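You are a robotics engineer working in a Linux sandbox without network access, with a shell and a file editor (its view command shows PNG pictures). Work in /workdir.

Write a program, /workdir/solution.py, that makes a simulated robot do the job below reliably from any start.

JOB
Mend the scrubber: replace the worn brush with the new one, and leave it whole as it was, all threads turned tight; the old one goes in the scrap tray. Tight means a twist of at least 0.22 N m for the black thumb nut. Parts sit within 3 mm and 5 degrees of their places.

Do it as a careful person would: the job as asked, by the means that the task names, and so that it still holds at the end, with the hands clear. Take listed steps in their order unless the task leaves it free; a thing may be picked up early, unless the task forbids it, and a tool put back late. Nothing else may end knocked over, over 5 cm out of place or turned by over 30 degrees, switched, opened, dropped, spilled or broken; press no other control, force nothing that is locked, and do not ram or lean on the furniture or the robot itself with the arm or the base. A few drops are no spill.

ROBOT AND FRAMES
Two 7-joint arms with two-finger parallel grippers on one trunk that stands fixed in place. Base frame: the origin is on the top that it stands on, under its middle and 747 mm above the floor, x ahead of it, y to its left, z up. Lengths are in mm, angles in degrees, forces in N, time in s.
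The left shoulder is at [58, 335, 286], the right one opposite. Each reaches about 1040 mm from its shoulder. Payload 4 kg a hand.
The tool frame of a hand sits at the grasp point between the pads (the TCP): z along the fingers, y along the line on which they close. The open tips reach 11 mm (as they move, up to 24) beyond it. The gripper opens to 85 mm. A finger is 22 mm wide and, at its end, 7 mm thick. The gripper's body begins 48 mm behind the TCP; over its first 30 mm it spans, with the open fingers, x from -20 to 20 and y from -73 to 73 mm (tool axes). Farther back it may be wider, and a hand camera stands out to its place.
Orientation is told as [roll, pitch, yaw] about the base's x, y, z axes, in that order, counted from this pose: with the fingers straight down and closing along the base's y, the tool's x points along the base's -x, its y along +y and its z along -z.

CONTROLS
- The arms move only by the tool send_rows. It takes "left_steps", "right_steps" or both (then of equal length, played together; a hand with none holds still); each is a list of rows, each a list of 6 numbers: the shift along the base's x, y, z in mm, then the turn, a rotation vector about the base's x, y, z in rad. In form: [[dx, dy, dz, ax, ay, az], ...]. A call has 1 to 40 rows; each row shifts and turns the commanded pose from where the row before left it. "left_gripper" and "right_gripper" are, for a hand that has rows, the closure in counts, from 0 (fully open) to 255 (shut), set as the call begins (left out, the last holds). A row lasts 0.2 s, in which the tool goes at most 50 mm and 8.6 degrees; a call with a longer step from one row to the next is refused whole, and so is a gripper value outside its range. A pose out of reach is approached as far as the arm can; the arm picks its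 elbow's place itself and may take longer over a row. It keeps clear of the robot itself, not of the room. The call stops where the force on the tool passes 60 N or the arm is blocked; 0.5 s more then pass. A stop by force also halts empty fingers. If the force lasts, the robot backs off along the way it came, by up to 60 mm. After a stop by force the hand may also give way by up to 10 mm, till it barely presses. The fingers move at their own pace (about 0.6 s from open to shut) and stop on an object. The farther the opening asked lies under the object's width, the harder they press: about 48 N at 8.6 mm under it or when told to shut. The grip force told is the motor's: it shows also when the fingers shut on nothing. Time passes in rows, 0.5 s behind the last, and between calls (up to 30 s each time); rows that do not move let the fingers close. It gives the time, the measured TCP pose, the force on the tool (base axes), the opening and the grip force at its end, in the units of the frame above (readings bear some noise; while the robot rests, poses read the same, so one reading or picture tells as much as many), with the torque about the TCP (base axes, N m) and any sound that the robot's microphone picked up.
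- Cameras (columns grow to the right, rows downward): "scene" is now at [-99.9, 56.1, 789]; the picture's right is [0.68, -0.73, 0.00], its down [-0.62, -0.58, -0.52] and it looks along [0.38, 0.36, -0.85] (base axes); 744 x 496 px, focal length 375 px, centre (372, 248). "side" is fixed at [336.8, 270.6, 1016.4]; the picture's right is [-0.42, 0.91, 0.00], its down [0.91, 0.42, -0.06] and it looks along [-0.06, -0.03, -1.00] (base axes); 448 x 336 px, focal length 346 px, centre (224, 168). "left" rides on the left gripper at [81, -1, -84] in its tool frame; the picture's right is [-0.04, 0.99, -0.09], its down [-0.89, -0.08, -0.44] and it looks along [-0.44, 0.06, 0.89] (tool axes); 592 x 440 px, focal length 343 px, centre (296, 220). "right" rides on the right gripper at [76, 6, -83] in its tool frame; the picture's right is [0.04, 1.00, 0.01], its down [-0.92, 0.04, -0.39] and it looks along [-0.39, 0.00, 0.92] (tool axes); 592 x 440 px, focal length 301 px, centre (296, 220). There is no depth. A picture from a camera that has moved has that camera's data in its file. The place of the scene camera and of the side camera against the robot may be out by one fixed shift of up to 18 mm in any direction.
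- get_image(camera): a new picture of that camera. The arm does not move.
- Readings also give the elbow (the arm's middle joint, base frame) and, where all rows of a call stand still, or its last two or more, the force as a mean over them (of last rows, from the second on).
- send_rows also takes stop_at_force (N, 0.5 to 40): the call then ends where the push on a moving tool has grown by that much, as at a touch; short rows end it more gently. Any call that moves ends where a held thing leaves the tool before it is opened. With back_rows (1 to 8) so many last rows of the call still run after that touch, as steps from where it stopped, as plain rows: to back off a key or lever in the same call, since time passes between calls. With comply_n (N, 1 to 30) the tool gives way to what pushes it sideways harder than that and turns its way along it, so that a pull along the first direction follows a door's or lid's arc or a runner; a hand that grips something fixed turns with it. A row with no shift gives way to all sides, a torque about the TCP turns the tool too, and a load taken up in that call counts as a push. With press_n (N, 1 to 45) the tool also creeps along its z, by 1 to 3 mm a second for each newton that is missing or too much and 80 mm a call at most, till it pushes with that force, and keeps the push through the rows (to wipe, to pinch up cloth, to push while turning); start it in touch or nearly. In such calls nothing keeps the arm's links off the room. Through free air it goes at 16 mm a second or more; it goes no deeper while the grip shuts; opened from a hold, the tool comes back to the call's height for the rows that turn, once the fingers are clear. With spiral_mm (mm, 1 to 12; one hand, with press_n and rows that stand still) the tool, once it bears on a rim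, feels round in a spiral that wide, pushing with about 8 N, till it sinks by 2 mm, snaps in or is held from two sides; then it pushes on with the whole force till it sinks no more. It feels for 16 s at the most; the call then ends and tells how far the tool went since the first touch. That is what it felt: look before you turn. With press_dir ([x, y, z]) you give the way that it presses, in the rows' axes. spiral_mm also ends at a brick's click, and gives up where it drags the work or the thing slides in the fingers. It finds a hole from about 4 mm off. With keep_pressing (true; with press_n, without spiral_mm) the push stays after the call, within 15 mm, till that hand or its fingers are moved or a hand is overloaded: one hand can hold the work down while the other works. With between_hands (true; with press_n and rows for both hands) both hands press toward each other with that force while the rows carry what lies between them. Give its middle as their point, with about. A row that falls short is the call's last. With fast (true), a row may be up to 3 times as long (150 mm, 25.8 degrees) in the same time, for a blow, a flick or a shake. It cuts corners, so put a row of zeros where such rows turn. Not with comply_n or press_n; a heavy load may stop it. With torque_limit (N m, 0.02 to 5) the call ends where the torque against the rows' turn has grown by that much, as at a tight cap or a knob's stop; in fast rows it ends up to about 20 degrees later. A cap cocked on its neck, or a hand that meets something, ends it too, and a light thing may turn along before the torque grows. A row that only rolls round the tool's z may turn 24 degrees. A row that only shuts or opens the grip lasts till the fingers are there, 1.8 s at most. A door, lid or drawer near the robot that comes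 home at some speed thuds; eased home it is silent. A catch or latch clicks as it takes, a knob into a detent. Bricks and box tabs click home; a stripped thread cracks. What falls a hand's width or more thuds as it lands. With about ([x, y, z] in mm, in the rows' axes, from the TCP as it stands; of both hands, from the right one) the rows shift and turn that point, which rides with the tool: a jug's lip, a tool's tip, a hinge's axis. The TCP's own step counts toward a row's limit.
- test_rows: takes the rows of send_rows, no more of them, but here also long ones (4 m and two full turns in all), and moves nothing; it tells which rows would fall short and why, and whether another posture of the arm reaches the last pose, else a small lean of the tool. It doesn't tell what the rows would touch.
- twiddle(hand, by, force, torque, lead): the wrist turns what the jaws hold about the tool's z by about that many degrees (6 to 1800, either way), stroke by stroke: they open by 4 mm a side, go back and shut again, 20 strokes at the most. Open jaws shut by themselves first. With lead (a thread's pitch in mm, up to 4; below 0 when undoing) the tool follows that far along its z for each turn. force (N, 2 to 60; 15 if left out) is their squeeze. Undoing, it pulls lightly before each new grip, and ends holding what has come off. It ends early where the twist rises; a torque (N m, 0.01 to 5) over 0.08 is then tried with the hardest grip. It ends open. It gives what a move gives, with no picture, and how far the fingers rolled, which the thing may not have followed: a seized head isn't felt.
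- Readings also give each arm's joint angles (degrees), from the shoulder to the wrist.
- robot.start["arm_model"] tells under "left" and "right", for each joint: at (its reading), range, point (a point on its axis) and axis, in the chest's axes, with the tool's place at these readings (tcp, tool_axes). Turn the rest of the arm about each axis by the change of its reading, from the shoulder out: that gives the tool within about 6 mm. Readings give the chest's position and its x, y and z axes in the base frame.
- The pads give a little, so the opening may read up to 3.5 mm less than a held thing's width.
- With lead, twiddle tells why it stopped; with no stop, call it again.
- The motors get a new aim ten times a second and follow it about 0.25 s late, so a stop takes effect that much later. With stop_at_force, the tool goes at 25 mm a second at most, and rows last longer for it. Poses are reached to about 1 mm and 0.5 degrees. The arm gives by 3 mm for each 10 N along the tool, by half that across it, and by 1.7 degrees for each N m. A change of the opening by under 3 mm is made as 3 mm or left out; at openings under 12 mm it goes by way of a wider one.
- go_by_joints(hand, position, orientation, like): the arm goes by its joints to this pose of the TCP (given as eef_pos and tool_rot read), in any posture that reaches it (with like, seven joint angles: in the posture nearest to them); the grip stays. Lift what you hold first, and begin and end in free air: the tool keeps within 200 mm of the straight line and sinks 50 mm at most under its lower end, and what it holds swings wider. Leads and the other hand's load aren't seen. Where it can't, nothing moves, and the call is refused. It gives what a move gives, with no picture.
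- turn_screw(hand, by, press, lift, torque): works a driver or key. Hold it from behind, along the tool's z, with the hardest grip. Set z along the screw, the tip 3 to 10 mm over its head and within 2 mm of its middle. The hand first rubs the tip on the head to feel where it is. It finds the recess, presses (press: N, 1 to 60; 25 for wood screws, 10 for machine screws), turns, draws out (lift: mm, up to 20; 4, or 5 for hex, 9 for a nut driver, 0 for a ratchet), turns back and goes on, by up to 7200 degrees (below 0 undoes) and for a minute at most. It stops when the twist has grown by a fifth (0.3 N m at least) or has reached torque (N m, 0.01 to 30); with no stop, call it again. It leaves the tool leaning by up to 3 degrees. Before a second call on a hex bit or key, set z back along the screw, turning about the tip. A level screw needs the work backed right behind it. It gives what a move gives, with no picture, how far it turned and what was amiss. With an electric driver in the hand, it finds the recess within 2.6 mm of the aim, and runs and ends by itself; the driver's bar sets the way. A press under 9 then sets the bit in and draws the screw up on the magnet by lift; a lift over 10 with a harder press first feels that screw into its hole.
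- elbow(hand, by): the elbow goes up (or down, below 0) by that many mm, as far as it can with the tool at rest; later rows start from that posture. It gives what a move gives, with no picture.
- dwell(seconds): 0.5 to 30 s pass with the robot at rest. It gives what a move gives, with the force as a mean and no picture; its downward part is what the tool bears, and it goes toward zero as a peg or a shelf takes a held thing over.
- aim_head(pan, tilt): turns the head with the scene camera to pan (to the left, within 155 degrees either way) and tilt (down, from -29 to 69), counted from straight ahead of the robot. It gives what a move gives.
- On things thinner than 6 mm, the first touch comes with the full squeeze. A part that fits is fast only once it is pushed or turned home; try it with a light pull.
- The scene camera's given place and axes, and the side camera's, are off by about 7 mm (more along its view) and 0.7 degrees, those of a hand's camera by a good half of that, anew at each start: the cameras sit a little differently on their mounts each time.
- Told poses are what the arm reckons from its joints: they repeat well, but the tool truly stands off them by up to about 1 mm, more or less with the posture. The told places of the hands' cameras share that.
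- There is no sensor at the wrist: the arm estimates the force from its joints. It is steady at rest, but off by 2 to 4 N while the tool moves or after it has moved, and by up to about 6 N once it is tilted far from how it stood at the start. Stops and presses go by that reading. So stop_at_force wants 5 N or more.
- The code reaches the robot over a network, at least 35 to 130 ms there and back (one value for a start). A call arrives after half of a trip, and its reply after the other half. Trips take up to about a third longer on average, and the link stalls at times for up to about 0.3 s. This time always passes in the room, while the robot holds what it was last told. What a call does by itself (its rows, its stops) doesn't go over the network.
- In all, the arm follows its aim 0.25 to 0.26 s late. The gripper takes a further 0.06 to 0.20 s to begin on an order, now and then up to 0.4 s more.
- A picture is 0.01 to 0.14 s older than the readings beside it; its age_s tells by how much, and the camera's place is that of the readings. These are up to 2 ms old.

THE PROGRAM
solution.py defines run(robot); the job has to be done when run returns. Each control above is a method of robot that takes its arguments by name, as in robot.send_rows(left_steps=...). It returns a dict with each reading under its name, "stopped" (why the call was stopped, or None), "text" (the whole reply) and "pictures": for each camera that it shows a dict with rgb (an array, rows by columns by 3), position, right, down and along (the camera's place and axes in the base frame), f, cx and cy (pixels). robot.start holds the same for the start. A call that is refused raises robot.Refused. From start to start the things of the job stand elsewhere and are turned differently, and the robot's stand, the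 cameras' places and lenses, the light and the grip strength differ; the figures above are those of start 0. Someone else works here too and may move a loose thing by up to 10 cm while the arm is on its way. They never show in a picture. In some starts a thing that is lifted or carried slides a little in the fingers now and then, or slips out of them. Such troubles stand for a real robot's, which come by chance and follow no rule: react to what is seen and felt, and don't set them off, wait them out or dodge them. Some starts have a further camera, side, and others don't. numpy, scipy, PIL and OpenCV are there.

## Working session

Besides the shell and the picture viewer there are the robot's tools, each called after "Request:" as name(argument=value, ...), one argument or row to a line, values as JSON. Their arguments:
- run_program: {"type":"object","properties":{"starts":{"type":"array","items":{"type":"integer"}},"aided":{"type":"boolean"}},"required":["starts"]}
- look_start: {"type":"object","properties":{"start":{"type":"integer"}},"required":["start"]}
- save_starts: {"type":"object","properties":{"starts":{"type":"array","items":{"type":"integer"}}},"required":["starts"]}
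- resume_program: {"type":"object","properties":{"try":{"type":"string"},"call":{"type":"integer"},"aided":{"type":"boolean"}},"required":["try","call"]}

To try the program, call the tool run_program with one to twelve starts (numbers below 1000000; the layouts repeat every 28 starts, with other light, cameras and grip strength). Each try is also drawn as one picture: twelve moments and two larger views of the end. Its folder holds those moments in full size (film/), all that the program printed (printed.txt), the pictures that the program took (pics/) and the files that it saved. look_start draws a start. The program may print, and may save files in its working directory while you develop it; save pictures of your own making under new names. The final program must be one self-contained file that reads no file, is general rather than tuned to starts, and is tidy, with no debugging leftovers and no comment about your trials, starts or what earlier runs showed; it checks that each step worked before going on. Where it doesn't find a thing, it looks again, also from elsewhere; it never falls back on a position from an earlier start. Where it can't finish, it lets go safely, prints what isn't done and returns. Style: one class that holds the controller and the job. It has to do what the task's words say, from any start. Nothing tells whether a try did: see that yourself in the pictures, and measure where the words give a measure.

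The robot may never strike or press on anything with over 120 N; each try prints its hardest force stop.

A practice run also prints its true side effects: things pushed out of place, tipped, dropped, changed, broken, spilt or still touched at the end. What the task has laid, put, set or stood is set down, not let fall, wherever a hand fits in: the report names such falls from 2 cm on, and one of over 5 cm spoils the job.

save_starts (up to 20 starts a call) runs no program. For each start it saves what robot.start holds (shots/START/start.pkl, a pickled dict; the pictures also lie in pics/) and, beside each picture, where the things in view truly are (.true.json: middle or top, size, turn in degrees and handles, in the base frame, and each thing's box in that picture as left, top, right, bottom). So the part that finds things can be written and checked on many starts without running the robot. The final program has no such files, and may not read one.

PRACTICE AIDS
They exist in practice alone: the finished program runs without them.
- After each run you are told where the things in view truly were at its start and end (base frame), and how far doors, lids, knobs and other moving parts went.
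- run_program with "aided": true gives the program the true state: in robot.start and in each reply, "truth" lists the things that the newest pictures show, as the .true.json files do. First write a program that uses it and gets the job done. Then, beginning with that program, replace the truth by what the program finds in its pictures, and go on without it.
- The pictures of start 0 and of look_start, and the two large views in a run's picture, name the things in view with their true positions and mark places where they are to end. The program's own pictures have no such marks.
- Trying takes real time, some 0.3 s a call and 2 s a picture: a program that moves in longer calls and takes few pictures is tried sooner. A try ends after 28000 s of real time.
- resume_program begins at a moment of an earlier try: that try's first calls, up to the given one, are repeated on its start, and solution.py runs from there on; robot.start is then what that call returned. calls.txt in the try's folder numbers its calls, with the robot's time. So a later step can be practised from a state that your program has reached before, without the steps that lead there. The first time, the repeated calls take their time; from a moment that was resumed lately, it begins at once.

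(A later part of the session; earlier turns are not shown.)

```bash
cd /workdir && wc -l core.py && sed -n 1,420p core.py
```

```text
1247 core.py
"""Mend a boot scrubber: swap its worn side brush for the new one.

Lengths are in mm and angles in degrees; poses are 4x4 matrices in the base frame.
A part's frame lies in its top face, midway between its holes, with x along it and y toward its
bristles. The scrubber's frame lies on the bench under its middle, with y away from the worn side.
"""
from itertools import combinations, islice, product
from types import SimpleNamespace as Record

import cv2
import numpy as np
from scipy.optimize import least_squares
from scipy.spatial.transform import Rotation

# The scrubber's proportions; its true scale is measured.
STUD_SPAN, BAR_SPAN, STUD_TOP, STUD_TIP = 104.0, 192.0, 90.0, 3.0
BRUSH_TOP, BAR_TOP, NUT_TOP = 69.0, 79.0, 97.0
PLATE_HALF = np.array([90.0, 120.0])
HOLE_RADIUS, LEAD = 4.3, 1.25
BOARD_TOP, TRAY_FLOOR, TRAY_RIM = 8.0, 4.0, 32.0
LOW_THING, TALL_THING = 45.0, 265.0

# The arm.
UPPER_ARM, FOREARM, HAND = 420.8, 314.3, 309.5
NEAREST, FARTHEST = 256.0, 720.0
OPEN, SHUT = 85.0, 0.0
TOUCH = 6.0
TIGHT = 0.32  # the job's 0.22 N m, plus room for the error of the torque reading
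LIGHT_GRIP = 2.5  # this far under a nut's width, the pads slip before they could turn the loose scrubber

MAP_STEP, MAP_HALF = 5.0, 520.0
UP = np.array([0.0, 0.0, 1.0])
FINGERS_DOWN = np.diag([1.0, -1.0, -1.0, 1.0])
inv, norm = np.linalg.inv, np.linalg.norm


def frame(point=(0, 0, 0), yaw=0.0, pitch=0.0, roll=0.0):
    pose = np.eye(4)
    pose[:3, :3] = Rotation.from_euler("ZXY", [yaw, roll, pitch], degrees=True).as_matrix()
    pose[:3, 3] = point
    return pose


def apply(pose, points):
    return np.asarray(points, float) @ pose[:3, :3].T + pose[:3, 3]


def shifted(pose, shift):
    pose = pose.copy()
    pose[:3, 3] += shift
    return pose


def at_height(pose, z):
    return shifted(pose, (z - pose[2, 3]) * UP)


def bearing(vector):
    return np.degrees(np.arctan2(vector[1], vector[0]))


def wrap(angle):
    return (angle + 180) % 360 - 180


def unit(vector):
    return vector / max(norm(vector), 1e-9)


def grid(xs, ys, z=0.0):
    """Points of a level grid, with rows along y and columns along x."""
    return np.stack(np.broadcast_arrays(np.asarray(xs)[None], np.asarray(ys)[:, None], z), -1)


class ScrubberMender:
    """Controller, perception and job. A step that goes wrong raises RuntimeError."""

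    def __init__(self, robot):
        self.robot = robot
        self.readings = robot.start
        self.hand = self.shoulder = self.aim = self.bracket = None
        self.mount_error = np.eye(4)
        self.scale, self.bench = 1.0, 0.0
        self.base = self.studs = self.landmarks = self.landmark_view = None
        self.relief = self.tray = self.held = None
        self.nuts, self.parts = [], []
        self.bar = self.worn = self.new = None

    # ---------------------------------------------------------------- readings

    def reading(self, name):
        return np.array(self.readings[f"{self.hand}_{name}"], float)

    def tool_pose(self, readings):
        pose = frame(readings[f"{self.hand}_eef_pos"])
        turn = Rotation.from_euler("xyz", readings[f"{self.hand}_tool_rot"], degrees=True)
        pose[:3, :3] = turn.as_matrix() @ np.diag([-1.0, 1.0, -1.0])
        return pose

    @property
    def tool(self):
        return self.tool_pose(self.readings)

    @property
    def opening(self):
        return float(self.reading("gripper_width"))

    @property
    def twist(self):
        return float(self.reading("ft_torque")[2])

    def use(self, hand):
        """Make this the hand that all motions and pictures refer to."""
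        start = self.robot.start
        joints = start["arm_model"][hand]["point"]
        self.hand = hand
        self.shoulder = np.add(start["chest position"], [*joints[0][:2], joints[1][2]])
        self.bracket = inv(self.tool_pose(start)) @ self.picture(start["pictures"][hand]).eye
        self.aim = self.tool

    # ---------------------------------------------------------------- reach

    def wrist(self, pose):
        """The wrist's place, seen from the shoulder."""
        return pose[:3, 3] - HAND * pose[:3, 2] - self.shoulder

    def attitude(self, pose):
        """The tool's lean (a rotation vector), and its heading from straight away from the shoulder."""
        axis = pose[:3, 2]
        lean = unit(np.array([axis[1], -axis[0], 0])) * np.arccos(np.clip(-axis[2], -1, 1))
        heading = bearing(Rotation.from_rotvec(-lean).apply(pose[:3, 0]))
        return lean, wrap(heading - bearing(self.wrist(pose)))

    def posture(self, pose):
        """The joint angles that reach a pose with the elbow on top."""
        wrist = self.wrist(pose)
        span = np.clip(norm(wrist), NEAREST, FARTHEST)
        slope = np.degrees(np.arccos(unit(wrist)[2]))
        upper, lower = (np.degrees(np.arccos((span**2 + a**2 - b**2) / (2 * span * a)))
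                        for a, b in ((UPPER_ARM, FOREARM), (FOREARM, UPPER_ARM)))
        hand = inv(frame(yaw=bearing(wrist), pitch=slope + lower)) @ pose @ frame(yaw=180)
        twist, bend, roll = Rotation.from_matrix(hand[:3, :3]).as_euler("ZYZ", degrees=True)
        mirror = -np.sign(self.robot.start["arm_model"][self.hand]["axis"][0][2])
        return np.array([-mirror * bearing(wrist), slope - upper, 0, upper + lower, mirror * twist, bend, mirror * roll])

    def strain(self, pose):
        """How near a pose brings the joints to their ends: 0 at ease, infinite out of reach."""
        wrist = self.wrist(pose)
        span = norm(wrist)
        if not NEAREST <= span <= FARTHEST or norm(wrist[:2]) < 170:
            return np.inf
        twist, bend, roll = self.posture(pose)[4:]
        roll = max(abs(roll), abs(self.attitude(pose)[1]))
        if abs(twist) > 70 or not 18 < bend < 108 or roll > 160:
            return np.inf
        return (roll / 150) ** 4 + max(0, 1 - min(span - NEAREST, FARTHEST - span) / 25)

    def within_reach(self, pose):
        """The pose, moved level toward or away from the shoulder as far as the arm needs."""
        wrist = self.wrist(pose)
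        radius = norm(wrist[:2])
        ends = np.sqrt(np.maximum(np.square([NEAREST, FARTHEST]) - wrist[2] ** 2, 170**2)) + [0.1, -0.1]
        return shifted(pose, wrist * [1, 1, 0] * (np.clip(radius, *ends) / radius - 1))

    @staticmethod
    def tip_reach(opening):
        """How far the finger tips stand beyond the TCP; they swing on 57 mm links."""
        return np.sqrt(57.15**2 - (opening / 2 - 5.9) ** 2) - 32.85

    def hand_outline(self, opening):
        """Outermost points of fingers, body and camera, and the camera's line of sight, in the tool's frame."""
        half, (x, y, z) = opening / 2, self.bracket[:3, 3]
        levels = [(11, half + 8, self.tip_reach(opening)), (14, half + 22, -10), (20, half + 31, -45),
                  (35, 35, -110), (35, 35, -180), (35, 35, -250)]
        body = [(i * dx, j * dy, dz) for dx, dy, dz in levels for i in (-1, 1) for j in (-1, 1)]
        sight = np.linspace([x, y, z + 15], [0, 0, 20], 5)[1:-1]
        return np.array([*body, *product((x - 10, x + 22), (y - 40, y, y + 40), [z + 15]), *sight])

    # ---------------------------------------------------------------- motion

    def send(self, poses, opening=None, **options):
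        """Run the tool through the poses, one row each. Tells whether a stop ended that early."""
        if opening is not None:
            options[f"{self.hand}_gripper"] = int(np.clip(round((OPEN - opening) * 3), 0, 255))
        for first in range(0, len(poses), 40):
            chain = [self.aim] + poses[first:first + 40]
            shifts = np.diff(np.round([pose[:3, 3] for pose in chain], 1), axis=0)  # rows count in 0.1 mm
            turns = Rotation.from_matrix([b[:3, :3] @ a[:3, :3].T for a, b in zip(chain, chain[1:])]).as_rotvec()
            options[f"{self.hand}_steps"] = np.hstack([shifts, turns]).tolist()
            self.readings = self.robot.send_rows(**options)
            stopped, short = self.readings["stopped"], "out of reach" in self.readings["text"]
            self.aim = self.tool if stopped or short else chain[-1]
            self.check_grip()
            if stopped and options.keys() & {"stop_at_force", "spiral_mm"}:
                return True
            if stopped or norm((self.tool - chain[-1])[:3, 3]) > 12:
                raise RuntimeError(f"the arm did not get there ({stopped or 'out of reach'})")
        return False

    def glide(self, start, goal, pace):
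        """Poses from start to goal, turning the way round that the wrist's roll allows."""
        (lean0, heading0), (lean1, heading1) = self.attitude(start), self.attitude(goal)
        side0, side1 = bearing(self.wrist(start)), bearing(self.wrist(goal))
        turn, shift = wrap(side1 - side0) + heading1 - heading0, goal[:3, 3] - start[:3, 3]
        count = 1 + int(max(norm(shift) / pace, (abs(turn) + np.degrees(norm(lean1 - lean0))) / 8))
        poses = []
        for share in np.arange(1, count + 1) / count:
            pose = frame(start[:3, 3] + share * shift, side0 + heading0 + share * turn) @ FINGERS_DOWN
            pose[:3, :3] = Rotation.from_rotvec(lean0 + share * (lean1 - lean0)).as_matrix() @ pose[:3, :3]
            poses.append(pose)
        return poses

    def move(self, *stations, opening=None):
        """Move in straight lines through free air, by way of the stations."""
        poses = [self.aim]
        for goal in stations:
            for pose in self.glide(poses[-1], goal, 25 if self.held else 35):
                poses += self.glide(poses[-1], self.within_reach(pose), 40)
        self.send(poses[1:] + self.glide(poses[-1], stations[-1], 25), opening)
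        self.trim_aim()

    def swing(self, goal):
        """Cross free air by the joints, in hops short enough to run straight, bringing the elbow on top."""
        joints = self.reading("joint angles")
        astray = wrap(joints - self.posture(self.aim))
        poses = self.glide(self.aim, goal, 1e-3 + norm((goal - self.aim)[:3, 3]) / 30)
        for pose, rest in zip(map(self.within_reach, poses), np.linspace(1, 0, len(poses) + 1)[1:]):
            like = self.posture(pose) + rest * astray
            if rest and abs(like - joints)[:6].max() < 25:
                continue
            turn = Rotation.from_matrix(pose[:3, :3] * [-1, 1, -1]).as_euler("xyz", degrees=True)
            try:
                self.readings = self.robot.go_by_joints(hand=self.hand, position=pose[:3, 3].tolist(),
                                                        orientation=turn.tolist(), like=like.tolist())
                self.aim = self.tool
            except self.robot.Refused:
                self.move(pose)
            self.check_grip()
            if self.readings["stopped"]:
                raise RuntimeError(f"the arm did not get there ({self.readings['stopped']})")
            joints = like

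    def trim_aim(self):
        """Learn from where the free tool stands how its aim is off."""
        gain = 1.0 if norm((self.tool - self.aim)[:3, 3]) > 2 else 0.3
        miss = inv(self.aim) @ self.tool
        share = frame(gain * miss[:3, 3])
        share[:3, :3] = (Rotation.from_matrix(miss[:3, :3]) ** gain).as_matrix()
        self.aim = self.aim @ share

    def travel(self, goal, opening=None):
        """Go to a pose by way of a height at which hand and load clear the scrubber."""
        def clear(pose):
            points = self.hand_outline(self.opening)
            if self.held:
                points = np.vstack([points, apply(inv(self.held.grasp), self.held.corners)])
            lack = self.bench + NUT_TOP * self.scale + 25 - apply(pose, points)[:, 2].min()
            return self.within_reach(shifted(pose, max(lack, 0) * UP))

        def apart(a, b):
            return abs(apply(a, 100 * np.eye(3)) - apply(b, 100 * np.eye(3))).max() > 3

        start, end = clear(self.aim), clear(goal)
        if self.tall_between(start[:3, 3], end[:3, 3]):
            z = max(start[2, 3], end[2, 3])
            start, end = (self.within_reach(at_height(pose, z)) for pose in (start, end))
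        if apart(self.aim, goal):
            if apart(self.aim, start):
                self.move(start)
            self.swing(end)
        if apart(self.aim, goal) or opening is not None and abs(opening - self.opening) > 3:
            self.move(goal, opening=opening)

    def settle(self, goal):
        """Reach a pose as exactly as the joints' friction lets the arm."""
        for _ in range(4):
            miss = apply(self.tool, [[50, 0, 25], [-50, 0, 25]]) - apply(goal, [[50, 0, 25], [-50, 0, 25]])
            if norm(miss[:, :2], axis=1).max() < 0.6 and abs(miss[:, 2]).max() < 1.2:
                return
            self.move(goal)

    def feel(self, shift, pace=2.0, force=TOUCH):
        """Shift the tool till it touches something. Tells whether it did."""
        goal = shifted(self.aim, shift)
        for _ in range(6):
            before = self.tool[:3, 3]
            if not self.send(self.glide(self.aim, goal, pace), stop_at_force=force):
                return False
            rest = (goal - self.tool)[:3, 3] @ unit(shift)
            self.aim = shifted(goal, -rest * unit(shift))
            if norm(self.tool[:3, 3] - before) < 1.0:
                break
        return True

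    def grip(self, opening):
        self.send([self.aim], opening)

    def rise(self, z):
        """Bring the hand up to a height, with the fingers straight down."""
        heading = bearing(self.wrist(self.aim)) + self.attitude(self.aim)[1]
        self.move(self.within_reach(frame([*self.aim[:2, 3], z], heading) @ FINGERS_DOWN))

    def stow(self, hand):
        """Draw an arm up and in, out of the other one's way."""
        self.use(hand)
        side = -20 * np.sign(self.shoulder[1])
        place = apply(frame(self.shoulder, side), [250, 0, 195])
        self.rise(400)
        self.swing(frame(place, side + 0.7 * self.attitude(self.aim)[1]) @ FINGERS_DOWN)

    # ---------------------------------------------------------------- pictures

    @staticmethod
    def picture(data):
        eye = np.eye(4)
        eye[:3] = np.column_stack([data["right"], data["down"], data["along"], data["position"]])
        lens = np.array([[data["f"], 0, data["cx"] - 0.5], [0, data["f"], data["cy"] - 0.5], [0, 0, 1]])
        rgb = np.asarray(data["rgb"], np.float32)
        return Record(rgb=rgb, eye=eye, lens=lens, clear=np.ones(rgb.shape[:2], np.uint8))

    def photo(self):
        """A picture from the working hand, with the pixels that fingers and load hide marked."""
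        self.readings = self.robot.dwell(seconds=0.5)
        self.check_grip()
        shot = self.picture(self.robot.get_image(camera=self.hand)["pictures"][self.hand])
        shot.eye = shot.eye @ self.mount_error
        half = self.opening / 2
        finger = np.array([*product((-17, 17), (half - 6, half + 16), (self.tip_reach(self.opening) + 5, -15)),
                           *product((-25, 25), (half - 10, half + 36), (-15, -45))])
        bodies = [finger, finger * [1, -1, 1]]
        if self.held:
            bodies.append(apply(inv(self.held.grasp), self.held.corners * 1.1))
        for body in bodies:
            outline = self.project(shot, apply(self.tool, body)).clip(-5000, 5000).astype(np.int32)
            cv2.fillConvexPoly(shot.clear, cv2.convexHull(outline), 0)
        return shot

    @staticmethod
    def project(shot, points):
        seen = apply(inv(shot.eye), points) @ shot.lens.T
        return seen[..., :2] / np.maximum(seen[..., 2:], 1.0)

    def colours(self, shot, points):
        pixels = self.project(shot, points).astype(np.float32)
        return cv2.remap(shot.rgb, pixels, None, cv2.INTER_CUBIC, borderMode=cv2.BORDER_REPLICATE).clip(0, 255)

    def tones(self, shot, points):
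        """Colours on a log scale, on which light and colour cast only add a constant."""
        return np.log(self.colours(shot, points) + 10)

    def visible(self, shot, points):
        return cv2.remap(shot.clear, self.project(shot, points).astype(np.float32), None, cv2.INTER_NEAREST) > 0

    def aimed(self, point, distance, heading, pitch=0.0, roll=0.0, aside=0.0):
        """The tool pose at which the hand's camera has the point in the open part of its picture."""
        pose = frame(yaw=bearing(point - self.shoulder) + heading, pitch=pitch, roll=roll) @ FINGERS_DOWN
        return shifted(pose, point - apply(pose @ self.bracket, distance * unit(np.array([aside, -0.08, 1]))))

    def look_at(self, point, distance, aside=0.0):
        """Take a picture of a point from as straight above as the arm easily can."""
        now, options = self.attitude(self.aim)[1], []
        for heading, pitch, stretch in product(range(-120, 121, 15), (-15, 0, -30, -45), (1, 1.3, 1.7)):
            pose = self.within_reach(self.aimed(point, stretch * distance, heading, pitch, aside=aside))
            sight = apply(inv(pose @ self.bracket), point)
            cost = 80 * norm(unit(sight) - unit(np.array([aside, -0.08, 1]))) ** 2 + 8 * abs(norm(sight) / distance - 1)
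            cost += abs(pitch + 15) / 15 + abs(heading - now) / 120
            options.append((cost + self.strain(pose) + self.clash(pose, self.opening) / 10, pose))
        cost, pose = min(options, key=lambda option: option[0])
        if not np.isfinite(cost):
            raise RuntimeError("there is no place to look from")
        self.travel(pose, None if self.held else OPEN)
        return self.photo()

    # ---------------------------------------------------------------- finding holes

    def find_holes(self, shot, plane, reach):
        """Round holes in evenly coloured faces that lie near the origin of a plane."""
        step = 0.6 if reach < 120 else 0.9
        ticks = np.arange(-reach - 11, reach + 11, step)
        points = grid(ticks, ticks)
        flat = cv2.GaussianBlur(self.tones(shot, apply(plane, points)), (0, 0), 0.5 / step)
        radius = norm(grid(np.arange(-18, 19), np.arange(-18, 19)), axis=2) * step - HOLE_RADIUS * self.scale

        def mean(image, zone):
            return cv2.filter2D(image, -1, zone / zone.sum())

        ring, disc = (radius > 1.7) & (radius < 5.5), radius < -0.5
        face = mean(flat, ring)
        spread = (mean(flat**2, ring) - face**2).sum(2).clip(0)
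        contrast = (mean(flat**2, disc) - 2 * face * mean(flat, disc) + face**2).sum(2).clip(0)
        score = np.sqrt(contrast / (spread + 0.0016))
        peaks = (score == cv2.dilate(score, np.ones((15, 15)))) & (score > 2.5) & (abs(points).max(2) < reach)
        holes = [self.fit_rim(shot, plane, point) for point in points[peaks][np.argsort(-score[peaks])[:30]]]
        size = np.array(shot.rgb.shape[1::-1])
        return [hole for hole in holes if hole.roundness > 0.72 and 0.7 < hole.size < 1.4
                and (abs(self.project(shot, hole.at) - size / 2) < size / 2 - 6).all()]

    def fit_rim(self, shot, plane, centre):
        """Fit a circle to where the face's colour ends, on rays that run in toward a hole."""
        angles = np.linspace(0, 2 * np.pi, 48, endpoint=False)
        rays = np.column_stack([np.cos(angles), np.sin(angles), np.zeros(48)])
        model, each, radius = rays + UP, np.arange(48), HOLE_RADIUS * self.scale
        for span in (2.5, 1.5, 1.2):
            steps = np.arange(-span, span + 1.2, 0.1)
            profile = self.colours(shot, apply(plane, centre + rays[:, None] * (radius + steps)[:, None]))
            profile = (2 * profile + np.roll(profile, 1, 0) + np.roll(profile, -1, 0)) / 4
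            face = profile[:, steps > span].mean(1)
            change = norm(profile - face[:, None], axis=2) + 1e-6
            depth = change.max(1)
            last = len(steps) - 1 - (change >= depth[:, None] / 2)[:, ::-1].argmax(1).clip(1)
            inner, outer = change[each, last], change[each, last + 1]
            edge = steps[last] + 0.1 * np.clip((inner - depth / 2) / np.maximum(inner - outer, 1e-6), 0, 1)
            weight = trust = np.minimum(depth / np.median(depth), 1)
            for tolerance in (1, 0.5, 0.25, 0.25):
                fit = np.linalg.lstsq(model * weight[:, None], edge * weight, rcond=None)[0]
                error = edge - model @ fit
                weight = trust / (1 + (error / tolerance) ** 2)
            centre, radius = centre + fit * [1, 1, 0], np.clip(radius + fit[2], 2.5, 7)
        red, _, blue = np.log(np.median(face, 0) + 10)
        return Record(at=apply(plane, centre), eye=shot.eye[:3, 3], size=radius / HOLE_RADIUS / self.scale,
```

```bash
cd /workdir && sed -n 420,860p core.py
```

```text
        return Record(at=apply(plane, centre), eye=shot.eye[:3, 3], size=radius / HOLE_RADIUS / self.scale,
                      roundness=np.mean(abs(error) < 0.3), warmth=red - blue)

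    def hole_near(self, shot, plane, reach):
        holes = self.find_holes(shot, plane, reach)
        return min(holes, key=lambda hole: norm(hole.at - plane[:3, 3]), default=None)

    @staticmethod
    def off_ray(hole, point):
        return norm(np.cross(point - hole.eye, unit(hole.at - hole.eye)))

    @staticmethod
    def triangulate(*sightings):
        rays = [unit(hole.at - hole.eye) for hole in sightings]
        across = [np.eye(3) - np.outer(ray, ray) for ray in rays]
        return np.linalg.solve(sum(across), sum(a @ hole.eye for a, hole in zip(across, sightings)))

    # ---------------------------------------------------------------- finding the scrubber

    def match_scrubber(self, shot, centre, reach):
        """The best match (score, pose, scale) of two bright bars, each with two dark nuts."""
        brightness = np.log(shot.rgb.min(2) + 15)
        x, y, _ = np.moveaxis(grid(np.arange(-81, 82, 3), np.arange(-21, 22, 3)), 2, 0)
        bar = np.clip((14.5 - abs(y)) / 3, 0, 1) * np.clip((np.hypot(abs(x) - STUD_SPAN / 2, y) - 13.5) / 3, 0, 1)
        bar = cv2.GaussianBlur(bar, (0, 0), 0.8)
        bar = (bar - bar.mean()) / bar.std() / bar.size
        cells, gap, best = int(reach / 3), int(BAR_SPAN / 6), (-np.inf, None, None)
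        for scale, yaw in product((0.9, 0.95, 1.0, 1.05, 1.1), range(0, 180, 6)):
            plane = frame(centre, yaw) @ np.diag([3 * scale, 3 * scale, 1, 1]) @ frame([-cells, -cells, 0])
            flat = cv2.warpPerspective(brightness, shot.lens @ (inv(shot.eye) @ plane)[:3, [0, 1, 3]],
                                       (2 * cells, 2 * cells), flags=cv2.INTER_LINEAR | cv2.WARP_INVERSE_MAP,
                                       borderMode=cv2.BORDER_REPLICATE)
            mean = cv2.blur(flat, bar.shape[::-1])
            fit = cv2.filter2D(flat, -1, bar) / np.sqrt(cv2.blur(flat**2, bar.shape[::-1]) - mean**2 + 0.03)
            fit = cv2.dilate(fit, np.ones((3, 3)))
            dark_middle = np.minimum(mean[:-2 * gap], mean[2 * gap:]) - cv2.blur(flat, (40, 30))[gap:-gap]
            score = np.minimum(fit[:-2 * gap], fit[2 * gap:]) + 0.3 * dark_middle.clip(-1, 0.8)
            _, top, _, (column, row) = cv2.minMaxLoc(score)
            if top > best[0]:
                best = top, frame(apply(plane, [column, row + gap, 0]), yaw), scale
        return best

    def overviews(self):
        """Batches of wide pictures: those at hand first, then new ones from other places."""
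        yield [self.picture(data) for data in self.robot.start["pictures"].values()]
        pan = self.robot.start["head pan, tilt"][0]
        for hand in ("left", "right") if pan > 0 else ("right", "left"):
            self.use(hand)
            self.rise(400)
            high = self.aim
            for heading in np.sign(self.attitude(high)[1]) * np.array([100, 10, -80]):
                self.use(hand)
                self.swing(frame(high[:3, 3], bearing(self.wrist(high)) + heading) @ FINGERS_DOWN)
                yield [self.photo()]
            self.stow(hand)
        for pan in (pan, -60, 0, 60):
            self.robot.aim_head(pan=pan, tilt=50)
            yield [self.picture(self.robot.get_image(camera="scene")["pictures"]["scene"])]

    def find_scrubber(self):
        """Find the scrubber and bring the nearer arm over it. Gives its nuts' rough places."""
        for shots in self.overviews():
            score, pose, _ = max((self.match_scrubber(shot, [400, 0, BAR_TOP], 900) for shot in shots),
                                 key=lambda match: match[0])
            if score < 0.72:
                continue
            worker, idler = ("left", "right") if pose[1, 3] > 0 else ("right", "left")
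            self.stow(idler)
            self.use(worker)
            self.rise(380)
            shot = self.look_at(pose[:3, 3], 350)
            score, pose, self.scale = self.match_scrubber(shot, pose[:3, 3], 330)
            corners = grid([-STUD_SPAN / 2, STUD_SPAN / 2], [-BAR_SPAN / 2, BAR_SPAN / 2], NUT_TOP - BAR_TOP)
            nuts = apply(pose, corners.reshape(4, 3) * self.scale)
            if sum(self.hole_near(shot, frame(nut), 14) is not None for nut in nuts) >= 2:
                return nuts
        raise RuntimeError("the scrubber was not found")

    def calibrate(self, nuts):
        """From views all round, solve for the nuts' places and for how the camera sits on the hand."""
        shots, sightings = [], []
        middle, first, second = nuts.mean(0), nuts[:2].mean(0), nuts[2:].mean(0)
        for view in ((middle, 380, -40, -15), (middle, 255, -125), (first, 170, -85, -20), (second, 180, -85),
                     (middle, 255, 0, 0, 20), (middle, 255, 0, 0, -20), (middle, 380, 40, -15), (middle, 255, 125),
                     (first, 180, 85), (second, 170, 85, -20)):
            self.travel(self.within_reach(self.aimed(*view)))
            shots.append(self.photo())
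            for index, nut in enumerate(nuts):
                hole = self.hole_near(shots[-1], frame(nut), 26)
                if hole:
                    sightings.append((shots[-1], index, self.project(shots[-1], hole.at)))
        if min(sum(seen[1] == index for seen in sightings) for index in range(4)) < 4:
            raise RuntimeError("the nuts were not seen from enough sides")

        def errors(guess):
            mount, places = frame(guess[:3], *guess[3:6]), guess[6:].reshape(4, 3)
            return np.concatenate([self.project(Record(eye=shot.eye @ mount, lens=shot.lens), places[index]) - pixel
                                   for shot, index, pixel in sightings] + [guess[:3] / 8, guess[3:6]])

        fit = least_squares(errors, np.append(np.zeros(6), nuts), loss="soft_l1", f_scale=0.5)
        if np.percentile(abs(fit.fun), 85) > 2.0:
            raise RuntimeError("the views of the scrubber do not agree")
        correction = frame(fit.x[:3], *fit.x[3:6])
        self.mount_error = self.mount_error @ correction
        for shot in shots:
            shot.eye = shot.eye @ correction
        return fit.x[6:].reshape(4, 3), shots

    def goldness(self, shots, brush_pose):
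        """How golden a brush's bristles are; worn ones are grey."""
        points = apply(brush_pose, grid(np.arange(-35, 36), np.arange(17, 25), -12) * self.scale)
        tones = np.concatenate([self.tones(shot, points)[self.visible(shot, points)] for shot in shots])
        return np.percentile(tones[:, 0] - tones[:, 2], 75)

    def measure_scrubber(self):
        """Set up the scrubber's frame, its scale and its parts, and tell the worn side from the good one."""
        nuts, shots = self.calibrate(self.find_scrubber())
        across = nuts[2:].mean(0) - nuts[:2].mean(0)
        self.scale = norm(across) / BAR_SPAN
        self.bench = np.sort(nuts[:, 2])[1] - NUT_TOP * self.scale
        bases = [at_height(frame(nuts.mean(0), bearing(across) + turn), self.bench) for turn in (-90, 90)]
        gold = [self.goldness(shots, base @ frame(self.scale * np.array([0, -BAR_SPAN / 2, BRUSH_TOP])))
                for base in bases]
        if abs(gold[0] - gold[1]) < 0.15:
            raise RuntimeError("the worn brush cannot be told from the good one")
        self.base, nuts = (bases[0], nuts) if gold[0] < gold[1] else (bases[1], nuts[::-1])
        self.studs = apply(inv(self.base), nuts) * [1, 1, 0]
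        self.nuts = [self.part("thumb nut", 30, 30, 18, frame(nut)) for nut in nuts]
        self.bar = self.part("clamp bar", 164, 26, 10, self.seat(BAR_TOP))
        self.worn = self.part("worn brush", 164, 40, 58, self.seat(BRUSH_TOP))
        self.new = self.part("new brush", 164, 52, 58, None)
        self.parts = self.nuts + [self.bar, self.worn, self.new]
        shot = self.look_at(nuts[2:].mean(0), 170)
        holes = [self.hole_near(shot, nut.pose, 4) for nut in self.nuts[2:]]
        if not all(holes):
            raise RuntimeError("the scrubber did not stay where it was measured")
        self.landmarks = apply(inv(self.base), [hole.at for hole in holes])
        self.landmark_view = inv(self.base) @ self.aim

    def part(self, name, length, width, height, pose):
        is_nut = length == width
        back = -width / 2 if is_nut else -13
        corners = np.array([*product((-length / 2, length / 2), (back, back + width), (-height, 0))])
        holes = np.array([[0, 0, 0]] if is_nut else [[-STUD_SPAN / 2, 0, 0], [STUD_SPAN / 2, 0, 0]])
        return Record(name=name, width=width * self.scale, height=height * self.scale, corners=corners * self.scale,
                      holes=holes * self.scale, is_nut=is_nut, is_brush=height > width,
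                      pose=pose, mounted=pose is not None, grasp=None)

    def seat(self, top, stud=None):
        """The pose of a part with its top at this height: on one stud, or on the worn side's two."""
        place = self.studs[:2].mean(0) if stud is None else self.studs[stud]
        return self.base @ frame(place + top * self.scale * UP, bearing(self.studs[1] - self.studs[0]))

    def track_scrubber(self):
        """Follow any shift of the loose scrubber by the two nuts that stay on it."""
        for reach in (12, 130, 12, 130, 12):
            expected = apply(self.base, self.landmarks)
            view = self.base @ self.landmark_view
            if reach < 50 and np.isfinite(self.strain(view)):
                self.travel(view, None if self.held else OPEN)
                shot = self.photo()
            else:
                shot = self.look_at(expected.mean(0), 160 + reach)
            holes = self.find_holes(shot, frame(expected.mean(0)), STUD_SPAN * self.scale / 2 + reach)
            pairs = [np.array([a.at, b.at]) for a, b in product(holes, holes)
                     if abs(norm(a.at - b.at) - norm(expected[0] - expected[1])) < 1.2]
            if not pairs:
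                continue
            seen = min(pairs, key=lambda pair: norm(pair - expected))
            turn = bearing(seen[1] - seen[0]) - bearing(expected[1] - expected[0])
            shift = frame(seen.mean(0), turn) @ frame(-expected.mean(0))
            self.base = shift @ self.base
            for part in self.parts:
                if part.mounted:
                    part.pose = shift @ part.pose
            if reach < 50:
                return
        raise RuntimeError("the scrubber was not found again")

    # ---------------------------------------------------------------- the bench

    def map_bench(self):
        """Map from above where the bench is bare, where low things lie and where tall ones may stand."""
        shots = [self.look_at(apply(self.base, [0, y, 0]), 450) for y in (260, 0, -280)]
        ticks = np.arange(-MAP_HALF, MAP_HALF, MAP_STEP)
        points = apply(self.base, grid(ticks, ticks))
        beside = (abs(grid(ticks, ticks)[..., :2]) - PLATE_HALF * self.scale).max(2)
        shots += [self.look_at(apply(self.base, [x, -200, 0]), 450) for x in (-120, 120)]
        hues, seen = [], []
        for shot in shots:
            tones = cv2.GaussianBlur(self.tones(shot, points), (0, 0), 1)
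            hues.append(tones[..., [0, 2]] - tones[..., [1]])
            outline = self.project(shot, apply(self.base, self.scrubber_corners())).astype(np.int32)
            view = Record(**{**vars(shot), "clear": cv2.fillConvexPoly(shot.clear.copy(), cv2.convexHull(outline), 0)})
            seen.append(self.visible(view, points))
        hues, seen = np.array(hues), np.array(seen)
        around = hues[seen & (beside > 10) & (beside < 90)]
        top_hue = np.median(around[around.sum(1) <= np.median(around.sum(1))], 0)
        other = seen & (norm(hues - top_hue, axis=3) > 0.16)
        red = hues[..., 0] - top_hue[0] > 0.5
        tall = ((other & ~red).sum(0) > seen.sum(0) / 2) | (~seen.any(0) & (beside > 60))
        tall = cv2.morphologyEx(tall.astype(np.uint8), cv2.MORPH_OPEN, np.ones((9, 9)))
        used = cv2.morphologyEx((other.any(0) | ~seen.any(0)).astype(np.uint8), cv2.MORPH_OPEN, np.ones((2, 2)))
        heights = cv2.dilate(np.maximum(tall * TALL_THING, used * LOW_THING), np.ones((3, 3)))
        self.relief = Record(heights=heights, points=points, corner=self.base @ frame([-MAP_HALF, -MAP_HALF, 0]))
        return shots

    def scrubber_corners(self):
        return np.array([*product(*zip(-PLATE_HALF, PLATE_HALF), (0, NUT_TOP))]) * self.scale

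    def height_at(self, points, but=None):
        """The height over the bench of whatever stands under each point."""
        heights = np.zeros(points.shape[:-1])
        if self.relief:
            cells = np.round(apply(inv(self.relief.corner), points) / MAP_STEP).astype(int)
            cells = cells.clip(0, len(self.relief.heights) - 1)
            heights = self.relief.heights[cells[..., 1], cells[..., 0]]
            things = [part for part in self.parts if part.pose is not None and not part.mounted]
            for thing in things + [self.tray, Record(pose=self.base, corners=self.scrubber_corners())]:
                if thing is not None and thing is not but and thing is not self.held:
                    local = apply(inv(thing.pose), points)[..., :2]
                    over = ((local > thing.corners[0, :2] - 8) & (local < thing.corners[-1, :2] + 8)).all(-1)
                    heights = np.maximum(heights, over * (thing.pose[2, 3] + thing.corners[-1, 2] - self.bench))
        return heights

    def clash(self, pose, opening, but=None):
        """How deep, summed over its outline, the hand would dip into things at this pose."""
        points = apply(pose, self.hand_outline(opening))
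        return np.maximum(self.height_at(points, but) + self.bench - points[:, 2], 0).sum()

    def tall_between(self, start, goal):
        lane = grid(np.arange(40, norm((goal - start)[:2]) - 40, 15), [-70, -35, 0, 35, 70])
        return (self.height_at(apply(frame(start, bearing(goal - start)), lane)) >= TALL_THING).any()

    def parking_places(self, part):
        """Poses for a part on bare bench, the roomy and near ones first."""
        points = self.relief.points
        heights = self.height_at(points, part)
        room, headroom = (cv2.distanceTransform((heights < limit).astype(np.uint8), cv2.DIST_L2, 5) * MAP_STEP
                          for limit in (1, TALL_THING))
        source = self.seat(0)[:3, 3]
        cost = norm(points - source, axis=2) - 2 * np.minimum(room, 60) - np.minimum(headroom, 130)
        cost[(room < part.width / 2 + 15) | (headroom < 60)] = np.inf
        cost, points = cost[::3, ::3].ravel(), points[::3, ::3].reshape(-1, 3)
        footprint = grid(*np.linspace(part.corners[0, :2] - 12, part.corners[-1, :2] + 12, 12).T)
        for index in np.argsort(cost)[:np.isfinite(cost).sum()]:
            if not self.tall_between(source, points[index]):
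                for yaw in range(0, 360, 20):
                    pose = frame(points[index] + part.height * UP, yaw)
                    if not self.height_at(apply(pose, footprint), part).any():
                        yield pose

    def see_tray(self, shot):
        """Look for the scrap tray, a red rectangle. Tells whether the picture shows it whole."""
        ticks = np.arange(-600, 600, 2.0)
        plane = shifted(self.base, TRAY_RIM * UP)
        points = apply(plane, grid(ticks, ticks))
        tones, seen = cv2.GaussianBlur(self.tones(shot, points), (0, 0), 1), self.visible(shot, points)
        for level in (0.5, 0.65, 0.8, 0.95, 0.35):
            red = ((tones[..., 0] - tones[..., 1] > level) & seen).astype(np.uint8)
            red = cv2.morphologyEx(red, cv2.MORPH_OPEN, np.ones((3, 3)))
            for outline in cv2.findContours(red, cv2.RETR_EXTERNAL, cv2.CHAIN_APPROX_SIMPLE)[0]:
                outline = ticks[outline].astype(np.float32)
                centre, sides, yaw = cv2.minAreaRect(outline)
                length, width = max(sides), min(sides)
                if 205 < length < 285 and 125 < width < 180 and cv2.contourArea(outline) > 0.75 * length * width:
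                    corners = np.array([*product((-length / 2, length / 2), (-width / 2, width / 2), (-TRAY_RIM, 0))])
                    self.tray = Record(pose=plane @ frame([*centre, 0], yaw + 90 * (sides[1] > sides[0])),
                                       corners=corners)
                    return True
        return False

    def search_points(self, guess, spacing):
        """Places to look at for a thing: where it should be, round there, then round the scrubber."""
        rings = [apply(frame(middle, yaw), [radius, 0, 0]) for middle, radius in
                 ((guess, spacing), ([*self.base[:2, 3], guess[2]], 300)) for yaw in range(0, 360, 60)]
        return [guess] + [point for point in rings if 150 < norm((point - self.shoulder)[:2]) < 950
                          and self.height_at(point) < TALL_THING]

    def find_tray(self):
        guess = self.tray.pose[:3, 3] if self.tray else apply(self.base, [0, -280, TRAY_RIM])
        if not any(self.see_tray(self.look_at(point, 400)) for point in self.search_points(guess, 120)):
            raise RuntimeError("the scrap tray was not found")

    def in_tray(self, part, pose, margin):
        return (abs(apply(inv(self.tray.pose) @ pose, part.corners)[:, :2]) < self.tray.corners[-1, :2] - margin).all()

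    def tray_places(self, part):
        """Poses for a part on the tray's floor, from the middle outward."""
        offsets = sorted(product((0, -15, 15), (0, -15, 15, -30, 30), (0, -12, 12)), key=norm)
        for (x, y, yaw), flip in product(offsets, (0, 180)):
            pose = self.tray.pose @ frame([x, y, TRAY_FLOOR - TRAY_RIM + part.height], yaw + flip)
            pose = pose @ frame(-part.corners.mean(0) * [1, 1, 0])
            if self.in_tray(part, pose, 14):
                yield pose

    # ---------------------------------------------------------------- finding parts

    def sightings(self, part, shot, centre, reach):
        """Groups of holes in a picture that could be this part's, the nearest to centre first."""
        taken = [hole for other in self.parts if other is not part and other.pose is not None
                 and (other.is_nut or not other.mounted) for hole in apply(other.pose, other.holes)]
        holes = [hole for hole in self.find_holes(shot, frame(centre), reach + part.holes[-1, 0])
                 if all(self.off_ray(hole, point) > 5 for point in taken)]
        pairs = [(a, b) for a, b in combinations(holes, 2)
                 if 0.8 < norm(a.at - b.at) / STUD_SPAN / self.scale < 1.3 and self.one_face(shot, a.at, b.at)]
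        paired = [id(hole) for pair in pairs for hole in pair]
        groups = [(hole,) for hole in holes if id(hole) not in paired] if part.is_nut else pairs
        return sorted(groups, key=lambda group: norm(np.mean([hole.at for hole in group], 0) - centre))

    def one_face(self, shot, start, end):
        """Whether one unbroken face runs from one hole to the other."""
        strip = grid(np.arange(9, norm(end - start) - 9), np.arange(-4, 5))
        tones = self.tones(shot, apply(frame(start, bearing(end - start)), strip)).mean(0)
        return norm(tones[3:] - tones[:-3], axis=1).max() < 0.35

    def pose_from(self, part, points, shot):
        """A part's pose from its holes; the streaky side of a brush is that of its bristles."""
        along = points[-1] - points[0]
        pose = frame(np.mean(points, 0), bearing(along), -np.degrees(np.arcsin(unit(along)[2])))
        if not part.is_brush:
            return pose
        zone = grid(np.arange(-55, 55, 0.7), np.arange(17, 25), -8) * self.scale
        return max((pose, pose @ frame(yaw=180)),
                   key=lambda way: np.median(abs(np.diff(self.tones(shot, apply(way, zone)).mean((0, 2))))))

    def see_part(self, part, reach):
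        """Correct a part's pose from where the hand is. Tells whether the part was there."""
        shot = self.photo()
        if abs(part.pose[2, 0]) > 0.03 or part.is_nut:
            holes = [self.hole_near(shot, part.pose @ frame(hole), reach) for hole in part.holes]
            points = np.array([hole.at for hole in holes]) if all(holes) else None
        else:
            points = None
            for a, b in self.sightings(part, shot, part.pose[:3, 3], reach)[:1]:
                points = a.eye + (np.array([a.at, b.at]) - a.eye) * STUD_SPAN * self.scale / norm(a.at - b.at)
                points = points[np.argsort(points @ part.pose[:3, 0])]
        if points is None or norm(points - apply(part.pose, part.holes), axis=1).max() > reach:
            return False
        turn = 0 if part.is_nut else bearing(points[1] - points[0]) - bearing(part.pose[:3, 0])
        part.pose = frame(points.mean(0), turn) @ shifted(part.pose, -part.pose[:3, 3])
        return True

    def find_part(self, part, guess):
        """Search for a part from guess outward, and fix its holes in space from two places."""
        for point in self.search_points(guess, 130):
            wide = self.look_at(point, 280)
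            for group in self.sightings(part, wide, point, 180)[:3]:
                middle = np.mean([hole.at for hole in group], 0)
                shots = [self.look_at(middle, 200, aside) for aside in (-0.2, 0.2)] + [wide]
                if any(self.fix_part(part, middle, *pair) for pair in combinations(shots, 2)):
                    return
        raise RuntimeError(f"the {part.name} was not found")

    def fix_part(self, part, middle, shot, other_shot):
        """Set a part's pose from two pictures. Tells whether both show it."""
        others = self.find_holes(other_shot, frame(middle), 50 + part.holes[-1, 0])
        for holes in self.sightings(part, shot, middle, 35):
            points = [self.second_sight(hole, others) for hole in holes]
            if any(point is None for point in points):
                continue
            if abs(norm(points[-1] - points[0]) - 2 * part.holes[-1, 0]) < 3:
                pose = self.pose_from(part, points, shot)
                part.pose = pose if abs(pose[2, 0]) > 0.03 else frame(pose[:3, 3], bearing(pose[:3, 0]))
                return True
        return False

    def second_sight(self, hole, others):
        """A hole's place in space, if one of the holes of another picture is the same."""
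        for other in others:
            point = self.triangulate(hole, other)
            size = hole.size * norm(point - hole.eye) / norm(hole.at - hole.eye)
            parallax = norm(unit(point - hole.eye) - unit(point - other.eye))
            if self.off_ray(hole, point) < 0.8 < size < 1.2 and parallax > 0.15 and 0 < point[2] - self.bench < 140:
                return point
        return None

    # ---------------------------------------------------------------- handling

    def grasp(self, part, yaw=0.0, pitch=0.0, roll=0.0):
        """The tool's pose in a part's frame, with the finger tips short of the part's underside."""
        depth = 23 + abs(roll) / 8 if part.is_brush else 11
        depth = min(depth, part.height - 3 - 11 * abs(np.sin(np.radians(pitch))))
        tips = frame([0, part.corners[:, 1].mean(), -depth], yaw, pitch, roll)
        return tips @ FINGERS_DOWN @ frame(-self.tip_reach(part.width) * UP)

    @staticmethod
    def loose_opening(part):
        return min(part.width + (22 if part.is_brush else 14), OPEN)

    def effort(self, part, pose):
        return self.strain(pose) + self.clash(pose, self.loose_opening(part), part) / 100

    def best_place(self, part, places, *grasps):
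        """The easiest among the first places at which the hand, in each grasp, is clear and within reach."""
        def usable(place):
            return all(np.isfinite(self.strain(place @ grasp))
                       and self.clash(place @ grasp, self.loose_opening(part), part) < 60 * part.is_brush + 1
                       for grasp in grasps)

        return min(islice(filter(usable, places), 12), default=None,
                   key=lambda place: round(2 * sum(self.strain(place @ grasp) for grasp in grasps)))

    def grasps(self, part, rolls=(0,)):
        """The grasps in which the arm can take a part where it is, easiest first."""
        pitches = (0, 8, -8, 16, -16, 24, -24) + ((-32, -40, -48) if part.is_brush else ())
        options = []
        for yaw, pitch, roll in product(range(0, 360, 20 if part.is_nut else 180), pitches, rolls):
            grasp = self.grasp(part, yaw, pitch, roll)
            cost = self.effort(part, part.pose @ grasp) + abs(pitch) / 8 + abs(roll) / 2
            if not part.mounted:
                cost += self.clash(part.pose @ grasp, self.loose_opening(part), part) / 12
            if np.isfinite(cost):
                options.append(Record(cost=cost, pose=grasp, level=self.grasp(part, yaw, pitch), pitch=pitch))
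        return sorted(options, key=lambda option: option.cost)

    def pick(self, part, choose):
        """Take a part in the grasp that choose gives, looking first whether it still lies there."""
        for _ in range(3):
            grasp = choose()
            if grasp is None:
                raise RuntimeError(f"the {part.name} cannot be reached")
            self.travel(self.within_reach(part.pose @ grasp.pose @ frame(-70 * UP)), OPEN)
            if part.mounted or self.see_part(part, 8):
                break
            self.find_part(part, part.pose[:3, 3])
        else:
            raise RuntimeError(f"the {part.name} was not where it was seen")
        goal = part.pose @ grasp.pose
        gap = 32 if part.is_brush else 18
        self.move(goal @ frame(-gap * UP), opening=self.loose_opening(part))
        self.settle(goal @ frame(-gap * UP))
        if self.feel((goal - self.aim)[:3, 3], pace=3) and norm((goal - self.tool)[:3, 3]) > 2.5:
            raise RuntimeError(f"the fingers met something at the {part.name}")
        self.grip(SHUT)
        rolled = not np.allclose(grasp.pose, grasp.level)
        if not -5 < self.opening - part.width < (20 if rolled else 4):
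            raise RuntimeError(f"the fingers did not close on the {part.name}")
        slide = apply(inv(part.pose), self.tool[:3, 3]) - grasp.pose[:3, 3]
        self.held, part.grasp = part, shifted(grasp.level, slide * [1, 0, 1])
        if part.mounted:
```

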